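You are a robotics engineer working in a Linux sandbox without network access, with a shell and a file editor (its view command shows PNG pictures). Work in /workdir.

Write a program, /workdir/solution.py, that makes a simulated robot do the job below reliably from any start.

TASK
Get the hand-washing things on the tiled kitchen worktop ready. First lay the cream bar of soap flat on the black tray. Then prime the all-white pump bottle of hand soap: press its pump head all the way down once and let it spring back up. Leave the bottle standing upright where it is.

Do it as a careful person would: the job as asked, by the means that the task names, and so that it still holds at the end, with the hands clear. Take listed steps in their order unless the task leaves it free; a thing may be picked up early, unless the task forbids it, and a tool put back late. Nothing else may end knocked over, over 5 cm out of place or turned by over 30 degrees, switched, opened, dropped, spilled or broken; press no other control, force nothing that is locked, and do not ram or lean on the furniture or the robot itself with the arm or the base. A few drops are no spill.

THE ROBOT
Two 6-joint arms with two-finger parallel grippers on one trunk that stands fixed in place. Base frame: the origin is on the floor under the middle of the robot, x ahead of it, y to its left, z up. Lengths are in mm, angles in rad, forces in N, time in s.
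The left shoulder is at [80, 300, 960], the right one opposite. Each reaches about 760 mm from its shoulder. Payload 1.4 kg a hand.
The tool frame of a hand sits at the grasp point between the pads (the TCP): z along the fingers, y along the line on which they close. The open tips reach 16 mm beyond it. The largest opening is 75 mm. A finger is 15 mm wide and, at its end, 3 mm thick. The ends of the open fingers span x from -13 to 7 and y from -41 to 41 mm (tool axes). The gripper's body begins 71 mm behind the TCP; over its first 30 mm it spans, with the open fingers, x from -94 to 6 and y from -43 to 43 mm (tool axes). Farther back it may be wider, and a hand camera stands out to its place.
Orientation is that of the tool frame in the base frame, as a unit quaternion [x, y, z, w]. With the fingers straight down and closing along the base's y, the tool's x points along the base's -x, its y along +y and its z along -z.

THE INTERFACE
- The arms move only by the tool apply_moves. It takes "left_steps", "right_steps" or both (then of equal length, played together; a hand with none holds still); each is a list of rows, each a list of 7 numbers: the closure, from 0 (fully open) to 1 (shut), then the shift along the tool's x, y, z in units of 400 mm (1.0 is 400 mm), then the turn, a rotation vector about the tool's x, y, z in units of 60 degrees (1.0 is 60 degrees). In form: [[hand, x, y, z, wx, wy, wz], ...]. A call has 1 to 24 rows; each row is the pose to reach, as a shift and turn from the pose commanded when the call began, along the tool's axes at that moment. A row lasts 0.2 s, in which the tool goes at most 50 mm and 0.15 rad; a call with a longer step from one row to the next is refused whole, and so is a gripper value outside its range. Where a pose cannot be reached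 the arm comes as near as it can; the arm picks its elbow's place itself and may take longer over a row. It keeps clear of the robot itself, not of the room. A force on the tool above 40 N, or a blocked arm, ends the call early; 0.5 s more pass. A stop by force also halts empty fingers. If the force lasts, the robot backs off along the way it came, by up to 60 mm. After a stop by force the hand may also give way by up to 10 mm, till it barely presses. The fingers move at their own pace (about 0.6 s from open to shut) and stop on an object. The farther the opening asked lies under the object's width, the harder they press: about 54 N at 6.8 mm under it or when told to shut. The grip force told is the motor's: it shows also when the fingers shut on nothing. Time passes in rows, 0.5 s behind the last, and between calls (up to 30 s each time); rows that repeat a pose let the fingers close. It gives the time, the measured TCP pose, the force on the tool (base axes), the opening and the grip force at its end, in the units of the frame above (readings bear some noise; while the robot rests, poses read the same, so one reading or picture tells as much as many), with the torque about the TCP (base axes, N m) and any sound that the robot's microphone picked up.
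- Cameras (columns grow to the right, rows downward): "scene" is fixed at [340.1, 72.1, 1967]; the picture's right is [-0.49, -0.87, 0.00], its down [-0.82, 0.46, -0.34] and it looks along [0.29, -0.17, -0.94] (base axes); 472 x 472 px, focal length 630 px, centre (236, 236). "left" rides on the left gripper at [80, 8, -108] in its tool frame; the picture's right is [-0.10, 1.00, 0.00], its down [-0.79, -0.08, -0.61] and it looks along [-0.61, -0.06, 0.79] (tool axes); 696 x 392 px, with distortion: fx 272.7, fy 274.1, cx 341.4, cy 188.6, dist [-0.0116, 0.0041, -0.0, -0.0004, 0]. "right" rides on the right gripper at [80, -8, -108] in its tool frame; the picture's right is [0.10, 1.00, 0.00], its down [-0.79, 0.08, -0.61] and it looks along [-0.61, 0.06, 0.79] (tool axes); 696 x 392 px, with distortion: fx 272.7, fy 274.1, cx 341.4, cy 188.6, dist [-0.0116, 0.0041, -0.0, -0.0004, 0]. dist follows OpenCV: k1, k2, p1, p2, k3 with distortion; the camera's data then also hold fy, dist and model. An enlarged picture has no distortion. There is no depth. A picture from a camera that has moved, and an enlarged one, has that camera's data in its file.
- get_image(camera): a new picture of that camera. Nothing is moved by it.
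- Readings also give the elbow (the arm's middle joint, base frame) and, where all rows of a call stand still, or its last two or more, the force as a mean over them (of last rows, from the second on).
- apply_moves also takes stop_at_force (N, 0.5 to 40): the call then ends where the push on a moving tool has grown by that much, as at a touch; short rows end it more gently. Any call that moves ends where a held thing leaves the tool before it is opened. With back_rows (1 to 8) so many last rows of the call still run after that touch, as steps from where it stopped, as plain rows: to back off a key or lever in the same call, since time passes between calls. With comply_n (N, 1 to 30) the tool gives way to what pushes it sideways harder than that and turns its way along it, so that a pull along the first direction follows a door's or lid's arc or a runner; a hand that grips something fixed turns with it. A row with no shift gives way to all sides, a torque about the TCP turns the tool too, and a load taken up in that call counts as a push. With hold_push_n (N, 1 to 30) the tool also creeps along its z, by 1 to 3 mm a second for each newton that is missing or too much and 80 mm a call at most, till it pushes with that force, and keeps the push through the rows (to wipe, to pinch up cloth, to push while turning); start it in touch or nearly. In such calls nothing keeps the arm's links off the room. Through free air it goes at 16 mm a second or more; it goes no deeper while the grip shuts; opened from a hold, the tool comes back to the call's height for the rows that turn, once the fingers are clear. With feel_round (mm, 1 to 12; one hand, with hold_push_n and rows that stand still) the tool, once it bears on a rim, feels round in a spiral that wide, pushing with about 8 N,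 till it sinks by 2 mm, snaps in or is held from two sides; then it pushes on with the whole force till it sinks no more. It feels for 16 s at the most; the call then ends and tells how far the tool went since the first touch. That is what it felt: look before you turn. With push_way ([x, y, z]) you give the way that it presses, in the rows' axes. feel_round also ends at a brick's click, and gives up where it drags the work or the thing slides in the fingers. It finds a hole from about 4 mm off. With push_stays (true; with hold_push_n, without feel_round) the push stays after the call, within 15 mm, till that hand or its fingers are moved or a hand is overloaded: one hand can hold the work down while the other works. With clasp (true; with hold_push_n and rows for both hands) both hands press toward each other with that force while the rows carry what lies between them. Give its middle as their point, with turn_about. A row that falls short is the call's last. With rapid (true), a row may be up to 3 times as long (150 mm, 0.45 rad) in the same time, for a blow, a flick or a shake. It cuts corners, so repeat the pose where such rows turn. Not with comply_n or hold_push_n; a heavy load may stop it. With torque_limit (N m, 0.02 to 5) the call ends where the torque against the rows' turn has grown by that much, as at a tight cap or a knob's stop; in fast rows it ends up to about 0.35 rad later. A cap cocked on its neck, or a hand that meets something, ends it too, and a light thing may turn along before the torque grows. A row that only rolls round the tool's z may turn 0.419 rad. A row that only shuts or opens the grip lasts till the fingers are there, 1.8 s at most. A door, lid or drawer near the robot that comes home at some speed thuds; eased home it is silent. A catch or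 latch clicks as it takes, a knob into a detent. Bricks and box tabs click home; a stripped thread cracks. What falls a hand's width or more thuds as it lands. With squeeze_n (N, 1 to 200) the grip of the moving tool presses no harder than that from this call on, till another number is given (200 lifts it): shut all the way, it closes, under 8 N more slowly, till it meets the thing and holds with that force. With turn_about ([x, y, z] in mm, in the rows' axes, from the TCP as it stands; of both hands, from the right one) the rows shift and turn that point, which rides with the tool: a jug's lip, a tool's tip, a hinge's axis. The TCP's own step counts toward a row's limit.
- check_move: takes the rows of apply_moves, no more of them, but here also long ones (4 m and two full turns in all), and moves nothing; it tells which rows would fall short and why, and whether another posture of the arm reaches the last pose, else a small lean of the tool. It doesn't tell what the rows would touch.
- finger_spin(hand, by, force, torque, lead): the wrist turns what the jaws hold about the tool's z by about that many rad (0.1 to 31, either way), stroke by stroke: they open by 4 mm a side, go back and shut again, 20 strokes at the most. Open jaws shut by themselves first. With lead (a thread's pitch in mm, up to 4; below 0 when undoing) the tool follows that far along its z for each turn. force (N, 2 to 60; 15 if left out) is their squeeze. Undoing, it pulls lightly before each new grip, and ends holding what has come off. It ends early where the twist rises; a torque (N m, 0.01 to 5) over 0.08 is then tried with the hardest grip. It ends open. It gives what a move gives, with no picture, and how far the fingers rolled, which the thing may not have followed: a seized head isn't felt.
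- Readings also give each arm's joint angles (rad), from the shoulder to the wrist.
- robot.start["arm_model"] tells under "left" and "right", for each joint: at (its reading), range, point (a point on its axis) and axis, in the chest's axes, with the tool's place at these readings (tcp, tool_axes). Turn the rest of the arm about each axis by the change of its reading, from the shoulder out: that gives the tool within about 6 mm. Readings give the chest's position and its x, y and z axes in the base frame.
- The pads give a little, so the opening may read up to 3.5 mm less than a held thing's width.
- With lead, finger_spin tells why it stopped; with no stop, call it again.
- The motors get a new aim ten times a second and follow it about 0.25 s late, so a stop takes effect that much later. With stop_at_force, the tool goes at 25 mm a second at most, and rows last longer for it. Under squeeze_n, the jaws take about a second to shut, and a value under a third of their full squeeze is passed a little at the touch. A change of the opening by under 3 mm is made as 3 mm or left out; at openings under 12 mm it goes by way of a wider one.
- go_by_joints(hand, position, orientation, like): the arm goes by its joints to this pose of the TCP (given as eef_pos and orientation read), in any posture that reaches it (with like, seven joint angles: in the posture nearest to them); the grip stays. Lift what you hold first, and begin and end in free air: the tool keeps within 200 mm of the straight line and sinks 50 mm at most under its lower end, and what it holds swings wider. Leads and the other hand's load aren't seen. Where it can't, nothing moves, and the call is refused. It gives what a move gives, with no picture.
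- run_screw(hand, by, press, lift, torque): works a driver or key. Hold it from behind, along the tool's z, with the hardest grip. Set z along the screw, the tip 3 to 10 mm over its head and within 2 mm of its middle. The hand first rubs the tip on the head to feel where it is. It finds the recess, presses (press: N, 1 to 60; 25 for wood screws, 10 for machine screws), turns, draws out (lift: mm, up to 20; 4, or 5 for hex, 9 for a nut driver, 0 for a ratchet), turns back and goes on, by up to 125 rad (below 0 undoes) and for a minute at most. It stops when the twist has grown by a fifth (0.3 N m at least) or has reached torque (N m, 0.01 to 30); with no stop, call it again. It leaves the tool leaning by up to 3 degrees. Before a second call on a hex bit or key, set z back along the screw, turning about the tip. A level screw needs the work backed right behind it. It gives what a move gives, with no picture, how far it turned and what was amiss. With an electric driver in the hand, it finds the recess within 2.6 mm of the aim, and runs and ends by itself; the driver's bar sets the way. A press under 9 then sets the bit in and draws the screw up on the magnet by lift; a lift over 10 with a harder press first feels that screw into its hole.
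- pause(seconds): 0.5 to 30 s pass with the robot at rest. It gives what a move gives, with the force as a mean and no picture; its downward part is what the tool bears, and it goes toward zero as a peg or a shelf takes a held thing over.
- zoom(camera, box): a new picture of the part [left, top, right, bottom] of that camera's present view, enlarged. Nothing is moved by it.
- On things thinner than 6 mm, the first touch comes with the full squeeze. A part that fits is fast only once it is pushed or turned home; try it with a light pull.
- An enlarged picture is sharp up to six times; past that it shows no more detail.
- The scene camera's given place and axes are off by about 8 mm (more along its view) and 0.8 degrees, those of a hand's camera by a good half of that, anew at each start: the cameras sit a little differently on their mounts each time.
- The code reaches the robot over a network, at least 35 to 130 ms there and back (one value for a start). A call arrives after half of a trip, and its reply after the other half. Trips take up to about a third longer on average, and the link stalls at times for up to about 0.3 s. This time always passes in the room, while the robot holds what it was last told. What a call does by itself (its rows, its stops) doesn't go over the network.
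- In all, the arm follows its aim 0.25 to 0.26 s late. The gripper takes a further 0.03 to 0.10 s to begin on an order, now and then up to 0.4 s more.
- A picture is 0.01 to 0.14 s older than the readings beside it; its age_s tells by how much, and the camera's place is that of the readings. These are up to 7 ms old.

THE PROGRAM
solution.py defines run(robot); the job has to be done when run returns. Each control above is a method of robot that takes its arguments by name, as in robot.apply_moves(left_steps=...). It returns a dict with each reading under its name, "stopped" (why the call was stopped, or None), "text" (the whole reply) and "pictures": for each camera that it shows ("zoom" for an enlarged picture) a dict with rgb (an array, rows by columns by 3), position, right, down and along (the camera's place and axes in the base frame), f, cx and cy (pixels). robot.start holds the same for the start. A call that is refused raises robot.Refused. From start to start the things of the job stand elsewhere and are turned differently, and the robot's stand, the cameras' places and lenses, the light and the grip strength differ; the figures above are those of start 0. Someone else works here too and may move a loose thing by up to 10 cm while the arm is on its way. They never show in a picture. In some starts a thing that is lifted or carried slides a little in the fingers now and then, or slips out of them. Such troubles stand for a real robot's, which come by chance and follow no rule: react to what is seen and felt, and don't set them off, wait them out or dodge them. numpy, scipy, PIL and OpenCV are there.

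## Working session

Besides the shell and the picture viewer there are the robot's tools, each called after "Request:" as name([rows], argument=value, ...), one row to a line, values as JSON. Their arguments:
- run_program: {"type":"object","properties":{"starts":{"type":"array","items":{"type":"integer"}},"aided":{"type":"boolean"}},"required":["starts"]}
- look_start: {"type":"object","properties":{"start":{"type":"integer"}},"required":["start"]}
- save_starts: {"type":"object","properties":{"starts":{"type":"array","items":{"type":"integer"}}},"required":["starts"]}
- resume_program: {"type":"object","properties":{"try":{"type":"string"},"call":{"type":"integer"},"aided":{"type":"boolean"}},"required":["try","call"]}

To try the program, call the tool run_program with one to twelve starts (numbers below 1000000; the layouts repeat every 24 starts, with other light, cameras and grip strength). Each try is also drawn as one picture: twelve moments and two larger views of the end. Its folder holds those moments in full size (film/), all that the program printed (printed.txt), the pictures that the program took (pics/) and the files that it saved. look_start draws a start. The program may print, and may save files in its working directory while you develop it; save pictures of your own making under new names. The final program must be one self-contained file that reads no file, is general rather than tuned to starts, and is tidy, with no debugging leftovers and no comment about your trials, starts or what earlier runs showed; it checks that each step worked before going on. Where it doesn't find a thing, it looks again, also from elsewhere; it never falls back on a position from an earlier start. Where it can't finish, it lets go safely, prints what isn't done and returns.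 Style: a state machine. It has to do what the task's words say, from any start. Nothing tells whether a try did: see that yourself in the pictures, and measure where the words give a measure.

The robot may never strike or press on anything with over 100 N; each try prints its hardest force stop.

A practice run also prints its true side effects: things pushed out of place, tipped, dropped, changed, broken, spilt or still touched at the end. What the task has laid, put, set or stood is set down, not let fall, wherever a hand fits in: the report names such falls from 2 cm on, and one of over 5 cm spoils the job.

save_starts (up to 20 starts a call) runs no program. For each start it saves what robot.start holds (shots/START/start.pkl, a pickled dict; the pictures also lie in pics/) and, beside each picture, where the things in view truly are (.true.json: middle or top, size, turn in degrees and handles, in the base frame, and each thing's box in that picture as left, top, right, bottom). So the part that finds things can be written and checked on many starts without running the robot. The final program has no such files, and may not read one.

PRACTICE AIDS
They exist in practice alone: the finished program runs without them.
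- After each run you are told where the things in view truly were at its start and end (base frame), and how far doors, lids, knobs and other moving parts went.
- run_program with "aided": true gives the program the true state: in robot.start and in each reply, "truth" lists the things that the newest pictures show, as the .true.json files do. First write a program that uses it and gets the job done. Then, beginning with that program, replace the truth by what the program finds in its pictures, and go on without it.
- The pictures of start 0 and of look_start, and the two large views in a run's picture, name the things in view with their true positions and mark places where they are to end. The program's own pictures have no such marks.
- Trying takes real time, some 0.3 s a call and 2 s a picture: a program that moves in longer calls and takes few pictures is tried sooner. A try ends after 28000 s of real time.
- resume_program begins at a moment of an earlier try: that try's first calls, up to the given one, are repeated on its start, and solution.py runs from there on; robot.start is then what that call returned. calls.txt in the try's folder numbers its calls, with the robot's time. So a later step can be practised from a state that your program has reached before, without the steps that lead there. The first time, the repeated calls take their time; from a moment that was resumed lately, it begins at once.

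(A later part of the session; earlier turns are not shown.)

Request:
run_program(starts=[0,1,2,3,4,5,6,7,8,9,10,11], aided=true)

```text
start 0: the program ran to its end; ended at 4 s after 14 calls; force stops 0; side effects: none; picture: runs/013_start0/film.png
truly, at the start (base frame, mm): bar of soap middle [654.0, 75.0, 892.0], turned -56.0 degrees; tea tray top [729.0, -204.0, 885.0], turned 86.0 degrees; hand soap pump middle [732.0, -162.0, 1050.0], slid to -0.0 (shut 0.0, open 13.0); left burner knob middle [507.0, -430.0, 780.0], turned to -0.0 degrees (shut 0.0, open 150.0); rear burner knob middle [507.0, -430.0, 700.0], turned to 0.0 degrees (shut 0.0, open 150.0); lacquer tray middle [729.0, -204.0, 889.0], turned 86.0 degrees; hand soap bottle middle [732.0, -154.0, 957.0], turned -3.0 degrees; chopstick drawer middle [702.0, -61.0, 767.0], slid to 0.0 (shut 0.0, open 400.0); right sink cupboard door middle [523.0, 448.0, 505.0], turned to 0.0 degrees (shut 0.0, open 100.0); fish grill drawer middle [602.0, -655.0, 704.0], slid to 0.0 (shut 0.0, open 320.0)
truly, at the end (base frame, mm): bar of soap middle [654.0, 75.0, 892.0], turned -56.0 degrees; tea tray top [729.0, -204.0, 885.0], turned 86.0 degrees; hand soap pump middle [732.0, -162.0, 1050.0], slid to -0.0 (shut 0.0, open 13.0); left burner knob middle [507.0, -430.0, 780.0], turned to -0.0 degrees (shut 0.0, open 150.0); rear burner knob middle [507.0, -430.0, 700.0], turned to 0.0 degrees (shut 0.0, open 150.0); lacquer tray middle [729.0, -204.0, 889.0], turned 86.0 degrees; hand soap bottle middle [732.0, -154.0, 957.0], turned -3.0 degrees
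truly, parts that move: hand soap pump slides from 0 (shut) to 13 (open) mm: -0 at the start, -0 to -0 on the way, -0 at the end; left burner knob turns from 0 (shut) to 150 (open) degrees: -0 at the start, -0 to -0 on the way, -0 at the end; rear burner knob turns from 0 (shut) to 150 (open) degrees: 0 at the start, 0 to 0 on the way, 0 at the end; chopstick drawer slides from 0 (shut) to 400 (open) mm: 0 at the start, 0 to 0 on the way, 0 at the end; right sink cupboard door turns from 0 (shut) to 100 (open) degrees: 0 at the start, 0 to 0 on the way, 0 at the end; fish grill drawer slides from 0 (shut) to 320 (open) mm: 0 at the start, 0 to 0 on the way, 0 at the end

start 1: the program ran to its end; ended at 4 s after 14 calls; force stops 0; side effects: none; picture: runs/013_start1/film.png
truly, at the start (base frame, mm): bar of soap middle [548.0, 132.0, 893.0], turned -11.0 degrees; tea tray top [726.0, -115.0, 885.0], turned -106.0 degrees; hand soap pump middle [715.0, -155.0, 1050.0], slid to -0.0 (shut 0.0, open 13.0); left burner knob middle [507.0, -430.0, 780.0], turned to -0.0 degrees (shut 0.0, open 150.0); rear burner knob middle [507.0, -430.0, 700.0], turned to -0.0 degrees (shut 0.0, open 150.0); hand soap bottle middle [712.0, -163.0, 957.0], turned 164.0 degrees; lacquer tray middle [726.0, -115.0, 889.0], turned -106.0 degrees; chopstick drawer middle [702.0, -61.0, 767.0], slid to 0.0 (shut 0.0, open 400.0); right sink cupboard door middle [523.0, 448.0, 505.0], turned to 0.0 degrees (shut 0.0, open 100.0); fish grill drawer middle [602.0, -655.0, 704.0], slid to 0.0 (shut 0.0, open 320.0)
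truly, at the end (base frame, mm): bar of soap middle [548.0, 132.0, 893.0], turned -11.0 degrees; tea tray top [726.0, -115.0, 885.0], turned -106.0 degrees; hand soap pump middle [715.0, -155.0, 1050.0], slid to -0.0 (shut 0.0, open 13.0); left burner knob middle [507.0, -430.0, 780.0], turned to -0.0 degrees (shut 0.0, open 150.0); rear burner knob middle [507.0, -430.0, 700.0], turned to -0.0 degrees (shut 0.0, open 150.0); hand soap bottle middle [712.0, -163.0, 957.0], turned 164.0 degrees; lacquer tray middle [726.0, -115.0, 889.0], turned -106.0 degrees
truly, parts that move: hand soap pump slides from 0 (shut) to 13 (open) mm: -0 at the start, -0 to -0 on the way, -0 at the end; left burner knob turns from 0 (shut) to 150 (open) degrees: -0 at the start, -0 to -0 on the way, -0 at the end; rear burner knob turns from 0 (shut) to 150 (open) degrees: -0 at the start, -0 to -0 on the way, -0 at the end; chopstick drawer slides from 0 (shut) to 400 (open) mm: 0 at the start, 0 to 0 on the way, 0 at the end; right sink cupboard door turns from 0 (shut) to 100 (open) degrees: 0 at the start, 0 to 0 on the way, 0 at the end; fish grill drawer slides from 0 (shut) to 320 (open) mm: 0 at the start, 0 to 0 on the way, 0 at the end

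start 2: the program ran to its end; ended at 5 s after 14 calls; force stops 0; side effects: none; picture: runs/013_start2/film.png
truly, at the start (base frame, mm): bar of soap middle [627.0, 86.0, 892.0], turned -134.0 degrees; tea tray top [636.0, -260.0, 886.0], turned -77.0 degrees; hand soap pump middle [646.0, -301.0, 1051.0], slid to -0.0 (shut 0.0, open 13.0); left burner knob middle [507.0, -430.0, 780.0], turned to -0.0 degrees (shut 0.0, open 150.0); lacquer tray middle [636.0, -260.0, 890.0], turned -77.0 degrees; rear burner knob middle [507.0, -430.0, 700.0], turned to 0.0 degrees (shut 0.0, open 150.0); hand soap bottle middle [647.0, -309.0, 957.0], turned -167.0 degrees; chopstick drawer middle [702.0, -61.0, 767.0], slid to 0.0 (shut 0.0, open 400.0); right sink cupboard door middle [523.0, 448.0, 505.0], turned to 0.0 degrees (shut 0.0, open 100.0); fish grill drawer middle [602.0, -655.0, 704.0], slid to 0.0 (shut 0.0, open 320.0)
truly, at the end (base frame, mm): bar of soap middle [627.0, 86.0, 892.0], turned -134.0 degrees; tea tray top [636.0, -260.0, 886.0], turned -77.0 degrees; hand soap pump middle [646.0, -301.0, 1051.0], slid to -0.0 (shut 0.0, open 13.0); left burner knob middle [507.0, -430.0, 780.0], turned to -0.0 degrees (shut 0.0, open 150.0); hand soap bottle middle [647.0, -309.0, 957.0], turned -167.0 degrees; lacquer tray middle [636.0, -260.0, 890.0], turned -77.0 degrees; rear burner knob middle [507.0, -430.0, 700.0], turned to 0.0 degrees (shut 0.0, open 150.0)
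truly, parts that move: hand soap pump slides from 0 (shut) to 13 (open) mm: -0 at the start, -0 to -0 on the way, -0 at the end; left burner knob turns from 0 (shut) to 150 (open) degrees: -0 at the start, -0 to -0 on the way, -0 at the end; rear burner knob turns from 0 (shut) to 150 (open) degrees: 0 at the start, 0 to 0 on the way, 0 at the end; chopstick drawer slides from 0 (shut) to 400 (open) mm: 0 at the start, 0 to 0 on the way, 0 at the end; right sink cupboard door turns from 0 (shut) to 100 (open) degrees: 0 at the start, 0 to 0 on the way, 0 at the end; fish grill drawer slides from 0 (shut) to 320 (open) mm: 0 at the start, 0 to 0 on the way, 0 at the end

start 3: the program ran to its end; ended at 5 s after 14 calls; force stops 0; side effects: none; picture: runs/013_start3/film.png
truly, at the start (base frame, mm): bar of soap middle [633.0, 73.0, 892.0], turned 159.0 degrees; tea tray top [655.0, -214.0, 885.0], turned -99.0 degrees; hand soap pump middle [648.0, -255.0, 1050.0], slid to -0.0 (shut 0.0, open 13.0); left burner knob middle [507.0, -430.0, 780.0], turned to 0.0 degrees (shut 0.0, open 150.0); rear burner knob middle [507.0, -430.0, 700.0], turned to -0.0 degrees (shut 0.0, open 150.0); hand soap bottle middle [647.0, -263.0, 957.0], turned 171.0 degrees; lacquer tray middle [655.0, -214.0, 889.0], turned -99.0 degrees; chopstick drawer middle [702.0, -61.0, 767.0], slid to 0.0 (shut 0.0, open 400.0); right sink cupboard door middle [523.0, 448.0, 505.0], turned to 0.0 degrees (shut 0.0, open 100.0); fish grill drawer middle [602.0, -655.0, 704.0], slid to 0.0 (shut 0.0, open 320.0)
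truly, at the end (base frame, mm): bar of soap middle [633.0, 73.0, 892.0], turned 159.0 degrees; tea tray top [655.0, -214.0, 885.0], turned -99.0 degrees; hand soap pump middle [648.0, -255.0, 1050.0], slid to -0.0 (shut 0.0, open 13.0); left burner knob middle [507.0, -430.0, 780.0], turned to 0.0 degrees (shut 0.0, open 150.0); hand soap bottle middle [647.0, -263.0, 957.0], turned 171.0 degrees; lacquer tray middle [655.0, -214.0, 889.0], turned -99.0 degrees; rear burner knob middle [507.0, -430.0, 700.0], turned to -0.0 degrees (shut 0.0, open 150.0)
truly, parts that move: hand soap pump slides from 0 (shut) to 13 (open) mm: -0 at the start, -0 to -0 on the way, -0 at the end; left burner knob turns from 0 (shut) to 150 (open) degrees: 0 at the start, 0 to 0 on the way, 0 at the end; rear burner knob turns from 0 (shut) to 150 (open) degrees: -0 at the start, -0 to -0 on the way, -0 at the end; chopstick drawer slides from 0 (shut) to 400 (open) mm: 0 at the start, 0 to 0 on the way, 0 at the end; right sink cupboard door turns from 0 (shut) to 100 (open) degrees: 0 at the start, 0 to 0 on the way, 0 at the end; fish grill drawer slides from 0 (shut) to 320 (open) mm: 0 at the start, 0 to 0 on the way, 0 at the end

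start 4: the program ran to its end; ended at 4 s after 14 calls; force stops 0; side effects: none; picture: runs/013_start4/film.png
truly, at the start (base frame, mm): bar of soap middle [648.0, 49.0, 892.0], turned 23.0 degrees; tea tray top [637.0, -198.0, 886.0], turned -61.0 degrees; hand soap pump middle [658.0, -234.0, 1051.0], slid to -0.0 (shut 0.0, open 13.0); left burner knob middle [507.0, -430.0, 780.0], turned to -0.0 degrees (shut 0.0, open 150.0); rear burner knob middle [507.0, -430.0, 700.0], turned to -0.0 degrees (shut 0.0, open 150.0); lacquer tray middle [637.0, -198.0, 890.0], turned -61.0 degrees; hand soap bottle middle [662.0, -242.0, 957.0], turned -150.0 degrees; chopstick drawer middle [702.0, -61.0, 767.0], slid to 0.0 (shut 0.0, open 400.0); right sink cupboard door middle [523.0, 448.0, 505.0], turned to 0.0 degrees (shut 0.0, open 100.0); fish grill drawer middle [602.0, -655.0, 704.0], slid to 0.0 (shut 0.0, open 320.0)
truly, at the end (base frame, mm): bar of soap middle [648.0, 49.0, 892.0], turned 23.0 degrees; tea tray top [637.0, -198.0, 886.0], turned -61.0 degrees; hand soap pump middle [658.0, -234.0, 1051.0], slid to -0.0 (shut 0.0, open 13.0); left burner knob middle [507.0, -430.0, 780.0], turned to -0.0 degrees (shut 0.0, open 150.0); hand soap bottle middle [662.0, -242.0, 957.0], turned -150.0 degrees; lacquer tray middle [637.0, -198.0, 890.0], turned -61.0 degrees; rear burner knob middle [507.0, -430.0, 700.0], turned to -0.0 degrees (shut 0.0, open 150.0)
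truly, parts that move: hand soap pump slides from 0 (shut) to 13 (open) mm: -0 at the start, -0 to -0 on the way, -0 at the end; left burner knob turns from 0 (shut) to 150 (open) degrees: -0 at the start, -0 to -0 on the way, -0 at the end; rear burner knob turns from 0 (shut) to 150 (open) degrees: -0 at the start, -0 to -0 on the way, -0 at the end; chopstick drawer slides from 0 (shut) to 400 (open) mm: 0 at the start, 0 to 0 on the way, 0 at the end; right sink cupboard door turns from 0 (shut) to 100 (open) degrees: 0 at the start, 0 to 0 on the way, 0 at the end; fish grill drawer slides from 0 (shut) to 320 (open) mm: 0 at the start, 0 to 0 on the way, 0 at the end

start 5: the program ran to its end; ended at 5 s after 14 calls; force stops 0; side effects: none; picture: runs/013_start5/film.png
truly, at the start (base frame, mm): bar of soap middle [551.0, 111.0, 893.0], turned 147.0 degrees; tea tray top [652.0, -134.0, 886.0], turned 30.0 degrees; hand soap pump middle [689.0, -113.0, 1051.0], slid to -0.0 (shut 0.0, open 13.0); left burner knob middle [507.0, -430.0, 780.0], turned to 0.0 degrees (shut 0.0, open 150.0); rear burner knob middle [507.0, -430.0, 700.0], turned to -0.0 degrees (shut 0.0, open 150.0); lacquer tray middle [652.0, -134.0, 890.0], turned 30.0 degrees; hand soap bottle middle [695.0, -109.0, 957.0], turned -60.0 degrees; chopstick drawer middle [702.0, -61.0, 767.0], slid to 0.0 (shut 0.0, open 400.0); right sink cupboard door middle [523.0, 448.0, 505.0], turned to 0.0 degrees (shut 0.0, open 100.0); fish grill drawer middle [602.0, -655.0, 704.0], slid to 0.0 (shut 0.0, open 320.0)
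truly, at the end (base frame, mm): bar of soap middle [551.0, 111.0, 893.0], turned 147.0 degrees; tea tray top [652.0, -134.0, 886.0], turned 30.0 degrees; hand soap pump middle [689.0, -113.0, 1051.0], slid to -0.0 (shut 0.0, open 13.0); left burner knob middle [507.0, -430.0, 780.0], turned to 0.0 degrees (shut 0.0, open 150.0); rear burner knob middle [507.0, -430.0, 700.0], turned to -0.0 degrees (shut 0.0, open 150.0); lacquer tray middle [652.0, -134.0, 890.0], turned 30.0 degrees; hand soap bottle middle [695.0, -109.0, 957.0], turned -60.0 degrees
truly, parts that move: hand soap pump slides from 0 (shut) to 13 (open) mm: -0 at the start, -0 to -0 on the way, -0 at the end; left burner knob turns from 0 (shut) to 150 (open) degrees: 0 at the start, 0 to 0 on the way, 0 at the end; rear burner knob turns from 0 (shut) to 150 (open) degrees: -0 at the start, -0 to -0 on the way, -0 at the end; chopstick drawer slides from 0 (shut) to 400 (open) mm: 0 at the start, 0 to 0 on the way, 0 at the end; right sink cupboard door turns from 0 (shut) to 100 (open) degrees: 0 at the start, 0 to 0 on the way, 0 at the end; fish grill drawer slides from 0 (shut) to 320 (open) mm: 0 at the start, 0 to 0 on the way, 0 at the end

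start 6: the program ran to its end; ended at 5 s after 14 calls; force stops 0; side effects: none; picture: runs/013_start6/film.png
truly, at the start (base frame, mm): bar of soap middle [663.0, 4.0, 892.0], turned -63.0 degrees; tea tray top [630.0, -183.0, 886.0], turned 175.0 degrees; hand soap pump middle [589.0, -179.0, 1051.0], slid to -0.0 (shut 0.0, open 13.0); left burner knob middle [507.0, -430.0, 780.0], turned to 0.0 degrees (shut 0.0, open 150.0); hand soap bottle middle [580.0, -178.0, 958.0], turned 85.0 degrees; rear burner knob middle [507.0, -430.0, 700.0], turned to -0.0 degrees (shut 0.0, open 150.0); lacquer tray middle [630.0, -183.0, 890.0], turned 175.0 degrees; chopstick drawer middle [702.0, -61.0, 767.0], slid to 0.0 (shut 0.0, open 400.0); right sink cupboard door middle [523.0, 448.0, 505.0], turned to 0.0 degrees (shut 0.0, open 100.0); fish grill drawer middle [602.0, -655.0, 704.0], slid to 0.0 (shut 0.0, open 320.0)
truly, at the end (base frame, mm): bar of soap middle [663.0, 4.0, 892.0], turned -63.0 degrees; tea tray top [630.0, -183.0, 886.0], turned 175.0 degrees; hand soap pump middle [589.0, -179.0, 1051.0], slid to -0.0 (shut 0.0, open 13.0); left burner knob middle [507.0, -430.0, 780.0], turned to 0.0 degrees (shut 0.0, open 150.0); hand soap bottle middle [580.0, -178.0, 958.0], turned 85.0 degrees; lacquer tray middle [630.0, -183.0, 890.0], turned 175.0 degrees; rear burner knob middle [507.0, -430.0, 700.0], turned to -0.0 degrees (shut 0.0, open 150.0)
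truly, parts that move: hand soap pump slides from 0 (shut) to 13 (open) mm: -0 at the start, -0 to -0 on the way, -0 at the end; left burner knob turns from 0 (shut) to 150 (open) degrees: 0 at the start, 0 to 0 on the way, 0 at the end; rear burner knob turns from 0 (shut) to 150 (open) degrees: -0 at the start, -0 to -0 on the way, -0 at the end; chopstick drawer slides from 0 (shut) to 400 (open) mm: 0 at the start, 0 to 0 on the way, 0 at the end; right sink cupboard door turns from 0 (shut) to 100 (open) degrees: 0 at the start, 0 to 0 on the way, 0 at the end; fish grill drawer slides from 0 (shut) to 320 (open) mm: 0 at the start, 0 to 0 on the way, 0 at the end

start 7: the program ran to its end; ended at 5 s after 14 calls; force stops 0; side effects: none; picture: runs/013_start7/film.png
truly, at the start (base frame, mm): bar of soap middle [662.0, 118.0, 892.0], turned -5.0 degrees; tea tray top [701.0, -107.0, 885.0], turned -91.0 degrees; hand soap pump middle [700.0, -149.0, 1050.0], slid to -0.0 (shut 0.0, open 13.0); left burner knob middle [507.0, -430.0, 780.0], turned to 0.0 degrees (shut 0.0, open 150.0); rear burner knob middle [507.0, -430.0, 700.0], turned to -0.0 degrees (shut 0.0, open 150.0); hand soap bottle middle [700.0, -157.0, 957.0], turned 179.0 degrees; lacquer tray middle [701.0, -107.0, 889.0], turned -91.0 degrees; chopstick drawer middle [702.0, -61.0, 767.0], slid to 0.0 (shut 0.0, open 400.0); right sink cupboard door middle [523.0, 448.0, 505.0], turned to 0.0 degrees (shut 0.0, open 100.0); fish grill drawer middle [602.0, -655.0, 704.0], slid to 0.0 (shut 0.0, open 320.0)
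truly, at the end (base frame, mm): bar of soap middle [662.0, 118.0, 892.0], turned -5.0 degrees; tea tray top [701.0, -107.0, 885.0], turned -91.0 degrees; hand soap pump middle [700.0, -149.0, 1050.0], slid to -0.0 (shut 0.0, open 13.0); left burner knob middle [507.0, -430.0, 780.0], turned to 0.0 degrees (shut 0.0, open 150.0); rear burner knob middle [507.0, -430.0, 700.0], turned to -0.0 degrees (shut 0.0, open 150.0); hand soap bottle middle [700.0, -157.0, 957.0], turned 179.0 degrees; lacquer tray middle [701.0, -107.0, 889.0], turned -91.0 degrees
truly, parts that move: hand soap pump slides from 0 (shut) to 13 (open) mm: -0 at the start, -0 to -0 on the way, -0 at the end; left burner knob turns from 0 (shut) to 150 (open) degrees: 0 at the start, 0 to 0 on the way, 0 at the end; rear burner knob turns from 0 (shut) to 150 (open) degrees: -0 at the start, -0 to -0 on the way, -0 at the end; chopstick drawer slides from 0 (shut) to 400 (open) mm: 0 at the start, 0 to 0 on the way, 0 at the end; right sink cupboard door turns from 0 (shut) to 100 (open) degrees: 0 at the start, 0 to 0 on the way, 0 at the end; fish grill drawer slides from 0 (shut) to 320 (open) mm: 0 at the start, 0 to 0 on the way, 0 at the end

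start 8: the program ran to its end; ended at 4 s after 14 calls; force stops 0; side effects: none; picture: runs/013_start8/film.png
truly, at the start (base frame, mm): bar of soap middle [769.0, 171.0, 892.0], turned -94.0 degrees; tea tray top [623.0, -199.0, 886.0], turned -55.0 degrees; hand soap pump middle [648.0, -233.0, 1051.0], slid to -0.0 (shut 0.0, open 13.0); left burner knob middle [507.0, -430.0, 780.0], turned to -0.0 degrees (shut 0.0, open 150.0); lacquer tray middle [623.0, -199.0, 890.0], turned -55.0 degrees; rear burner knob middle [507.0, -430.0, 700.0], turned to 0.0 degrees (shut 0.0, open 150.0); hand soap bottle middle [652.0, -240.0, 957.0], turned -145.0 degrees; chopstick drawer middle [702.0, -61.0, 767.0], slid to 0.0 (shut 0.0, open 400.0); right sink cupboard door middle [523.0, 448.0, 505.0], turned to 0.0 degrees (shut 0.0, open 100.0); fish grill drawer middle [602.0, -655.0, 704.0], slid to 0.0 (shut 0.0, open 320.0)
truly, at the end (base frame, mm): bar of soap middle [769.0, 171.0, 892.0], turned -94.0 degrees; tea tray top [623.0, -199.0, 886.0], turned -55.0 degrees; hand soap pump middle [648.0, -233.0, 1051.0], slid to -0.0 (shut 0.0, open 13.0); left burner knob middle [507.0, -430.0, 780.0], turned to -0.0 degrees (shut 0.0, open 150.0); hand soap bottle middle [652.0, -240.0, 957.0], turned -145.0 degrees; lacquer tray middle [623.0, -199.0, 890.0], turned -55.0 degrees; rear burner knob middle [507.0, -430.0, 700.0], turned to 0.0 degrees (shut 0.0, open 150.0)
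truly, parts that move: hand soap pump slides from 0 (shut) to 13 (open) mm: -0 at the start, -0 to -0 on the way, -0 at the end; left burner knob turns from 0 (shut) to 150 (open) degrees: -0 at the start, -0 to -0 on the way, -0 at the end; rear burner knob turns from 0 (shut) to 150 (open) degrees: 0 at the start, 0 to 0 on the way, 0 at the end; chopstick drawer slides from 0 (shut) to 400 (open) mm: 0 at the start, 0 to 0 on the way, 0 at the end; right sink cupboard door turns from 0 (shut) to 100 (open) degrees: 0 at the start, 0 to 0 on the way, 0 at the end; fish grill drawer slides from 0 (shut) to 320 (open) mm: 0 at the start, 0 to 0 on the way, 0 at the end

start 9: the program ran to its end; ended at 5 s after 14 calls; force stops 0; side effects: none; picture: runs/013_start9/film.png
truly, at the start (base frame, mm): bar of soap middle [769.0, -13.0, 892.0], turned -118.0 degrees; hand soap pump middle [645.0, -206.0, 1050.0], slid to -0.0 (shut 0.0, open 13.0); left burner knob middle [507.0, -430.0, 780.0], turned to 0.0 degrees (shut 0.0, open 150.0); rear burner knob middle [507.0, -430.0, 700.0], turned to 0.0 degrees (shut 0.0, open 150.0); lacquer tray middle [644.0, -248.0, 889.0], turned 88.0 degrees; hand soap bottle middle [645.0, -198.0, 957.0], turned -1.0 degrees; chopstick drawer middle [702.0, -61.0, 767.0], slid to 0.0 (shut 0.0, open 400.0); right sink cupboard door middle [523.0, 448.0, 505.0], turned to 0.0 degrees (shut 0.0, open 100.0); fish grill drawer middle [602.0, -655.0, 704.0], slid to 0.0 (shut 0.0, open 320.0)
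truly, at the end (base frame, mm): bar of soap middle [769.0, -13.0, 892.0], turned -118.0 degrees; tea tray top [644.0, -248.0, 885.0], turned 88.0 degrees; hand soap pump middle [645.0, -206.0, 1050.0], slid to -0.0 (shut 0.0, open 13.0); left burner knob middle [507.0, -430.0, 780.0], turned to 0.0 degrees (shut 0.0, open 150.0); lacquer tray middle [644.0, -248.0, 889.0], turned 88.0 degrees; hand soap bottle middle [645.0, -198.0, 957.0], turned -1.0 degrees; rear burner knob middle [507.0, -430.0, 700.0], turned to 0.0 degrees (shut 0.0, open 150.0)
truly, parts that move: hand soap pump slides from 0 (shut) to 13 (open) mm: -0 at the start, -0 to -0 on the way, -0 at the end; left burner knob turns from 0 (shut) to 150 (open) degrees: 0 at the start, 0 to 0 on the way, 0 at the end; rear burner knob turns from 0 (shut) to 150 (open) degrees: 0 at the start, 0 to 0 on the way, 0 at the end; chopstick drawer slides from 0 (shut) to 400 (open) mm: 0 at the start, 0 to 0 on the way, 0 at the end; right sink cupboard door turns from 0 (shut) to 100 (open) degrees: 0 at the start, 0 to 0 on the way, 0 at the end; fish grill drawer slides from 0 (shut) to 320 (open) mm: 0 at the start, 0 to 0 on the way, 0 at the end

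start 10: the program ran to its end; ended at 5 s after 14 calls; force stops 0; side effects: none; picture: runs/013_start10/film.png
truly, at the start (base frame, mm): bar of soap middle [688.0, 63.0, 892.0], turned 122.0 degrees; hand soap pump middle [657.0, -245.0, 1050.0], slid to -0.0 (shut 0.0, open 13.0); left burner knob middle [507.0, -430.0, 780.0], turned to 0.0 degrees (shut 0.0, open 150.0); rear burner knob middle [507.0, -430.0, 700.0], turned to -0.0 degrees (shut 0.0, open 150.0); hand soap bottle middle [654.0, -237.0, 957.0], turned 21.0 degrees; lacquer tray middle [672.0, -284.0, 889.0], turned 111.0 degrees; chopstick drawer middle [702.0, -61.0, 767.0], slid to 0.0 (shut 0.0, open 400.0); right sink cupboard door middle [523.0, 448.0, 505.0], turned to 0.0 degrees (shut 0.0, open 100.0); fish grill drawer middle [602.0, -655.0, 704.0], slid to 0.0 (shut 0.0, open 320.0)
truly, at the end (base frame, mm): bar of soap middle [688.0, 63.0, 892.0], turned 122.0 degrees; tea tray top [672.0, -284.0, 885.0], turned 111.0 degrees; hand soap pump middle [657.0, -245.0, 1050.0], slid to -0.0 (shut 0.0, open 13.0); left burner knob middle [507.0, -430.0, 780.0], turned to 0.0 degrees (shut 0.0, open 150.0); hand soap bottle middle [654.0, -237.0, 957.0], turned 21.0 degrees; lacquer tray middle [672.0, -284.0, 889.0], turned 111.0 degrees; rear burner knob middle [507.0, -430.0, 700.0], turned to -0.0 degrees (shut 0.0, open 150.0)
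truly, parts that move: hand soap pump slides from 0 (shut) to 13 (open) mm: -0 at the start, -0 to -0 on the way, -0 at the end; left burner knob turns from 0 (shut) to 150 (open) degrees: 0 at the start, 0 to 0 on the way, 0 at the end; rear burner knob turns from 0 (shut) to 150 (open) degrees: -0 at the start, -0 to -0 on the way, -0 at the end; chopstick drawer slides from 0 (shut) to 400 (open) mm: 0 at the start, 0 to 0 on the way, 0 at the end; right sink cupboard door turns from 0 (shut) to 100 (open) degrees: 0 at the start, 0 to 0 on the way, 0 at the end; fish grill drawer slides from 0 (shut) to 320 (open) mm: 0 at the start, 0 to 0 on the way, 0 at the end

start 11: the program ran to its end; ended at 4 s after 14 calls; force stops 0; side effects: none; picture: runs/013_start11/film.png
truly, at the start (base frame, mm): bar of soap middle [679.0, 39.0, 892.0], turned 127.0 degrees; tea tray top [636.0, -213.0, 886.0], turned -6.0 degrees; hand soap pump middle [678.0, -218.0, 1051.0], slid to -0.0 (shut 0.0, open 13.0); left burner knob middle [507.0, -430.0, 780.0], turned to 0.0 degrees (shut 0.0, open 150.0); rear burner knob middle [507.0, -430.0, 700.0], turned to -0.0 degrees (shut 0.0, open 150.0); lacquer tray middle [636.0, -213.0, 890.0], turned -6.0 degrees; hand soap bottle middle [686.0, -219.0, 957.0], turned -96.0 degrees; chopstick drawer middle [702.0, -61.0, 767.0], slid to 0.0 (shut 0.0, open 400.0); right sink cupboard door middle [523.0, 448.0, 505.0], turned to 0.0 degrees (shut 0.0, open 100.0)
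truly, at the end (base frame, mm): bar of soap middle [679.0, 39.0, 892.0], turned 127.0 degrees; tea tray top [636.0, -213.0, 886.0], turned -6.0 degrees; hand soap pump middle [678.0, -218.0, 1051.0], slid to -0.0 (shut 0.0, open 13.0); left burner knob middle [507.0, -430.0, 780.0], turned to 0.0 degrees (shut 0.0, open 150.0); lacquer tray middle [636.0, -213.0, 890.0], turned -6.0 degrees; rear burner knob middle [507.0, -430.0, 700.0], turned to -0.0 degrees (shut 0.0, open 150.0); hand soap bottle middle [686.0, -219.0, 957.0], turned -96.0 degrees
truly, parts that move: hand soap pump slides from 0 (shut) to 13 (open) mm: -0 at the start, -0 to -0 on the way, -0 at the end; left burner knob turns from 0 (shut) to 150 (open) degrees: 0 at the start, 0 to 0 on the way, 0 at the end; rear burner knob turns from 0 (shut) to 150 (open) degrees: -0 at the start, -0 to -0 on the way, -0 at the end; chopstick drawer slides from 0 (shut) to 400 (open) mm: 0 at the start, 0 to 0 on the way, 0 at the end; right sink cupboard door turns from 0 (shut) to 100 (open) degrees: 0 at the start, 0 to 0 on the way, 0 at the end
```

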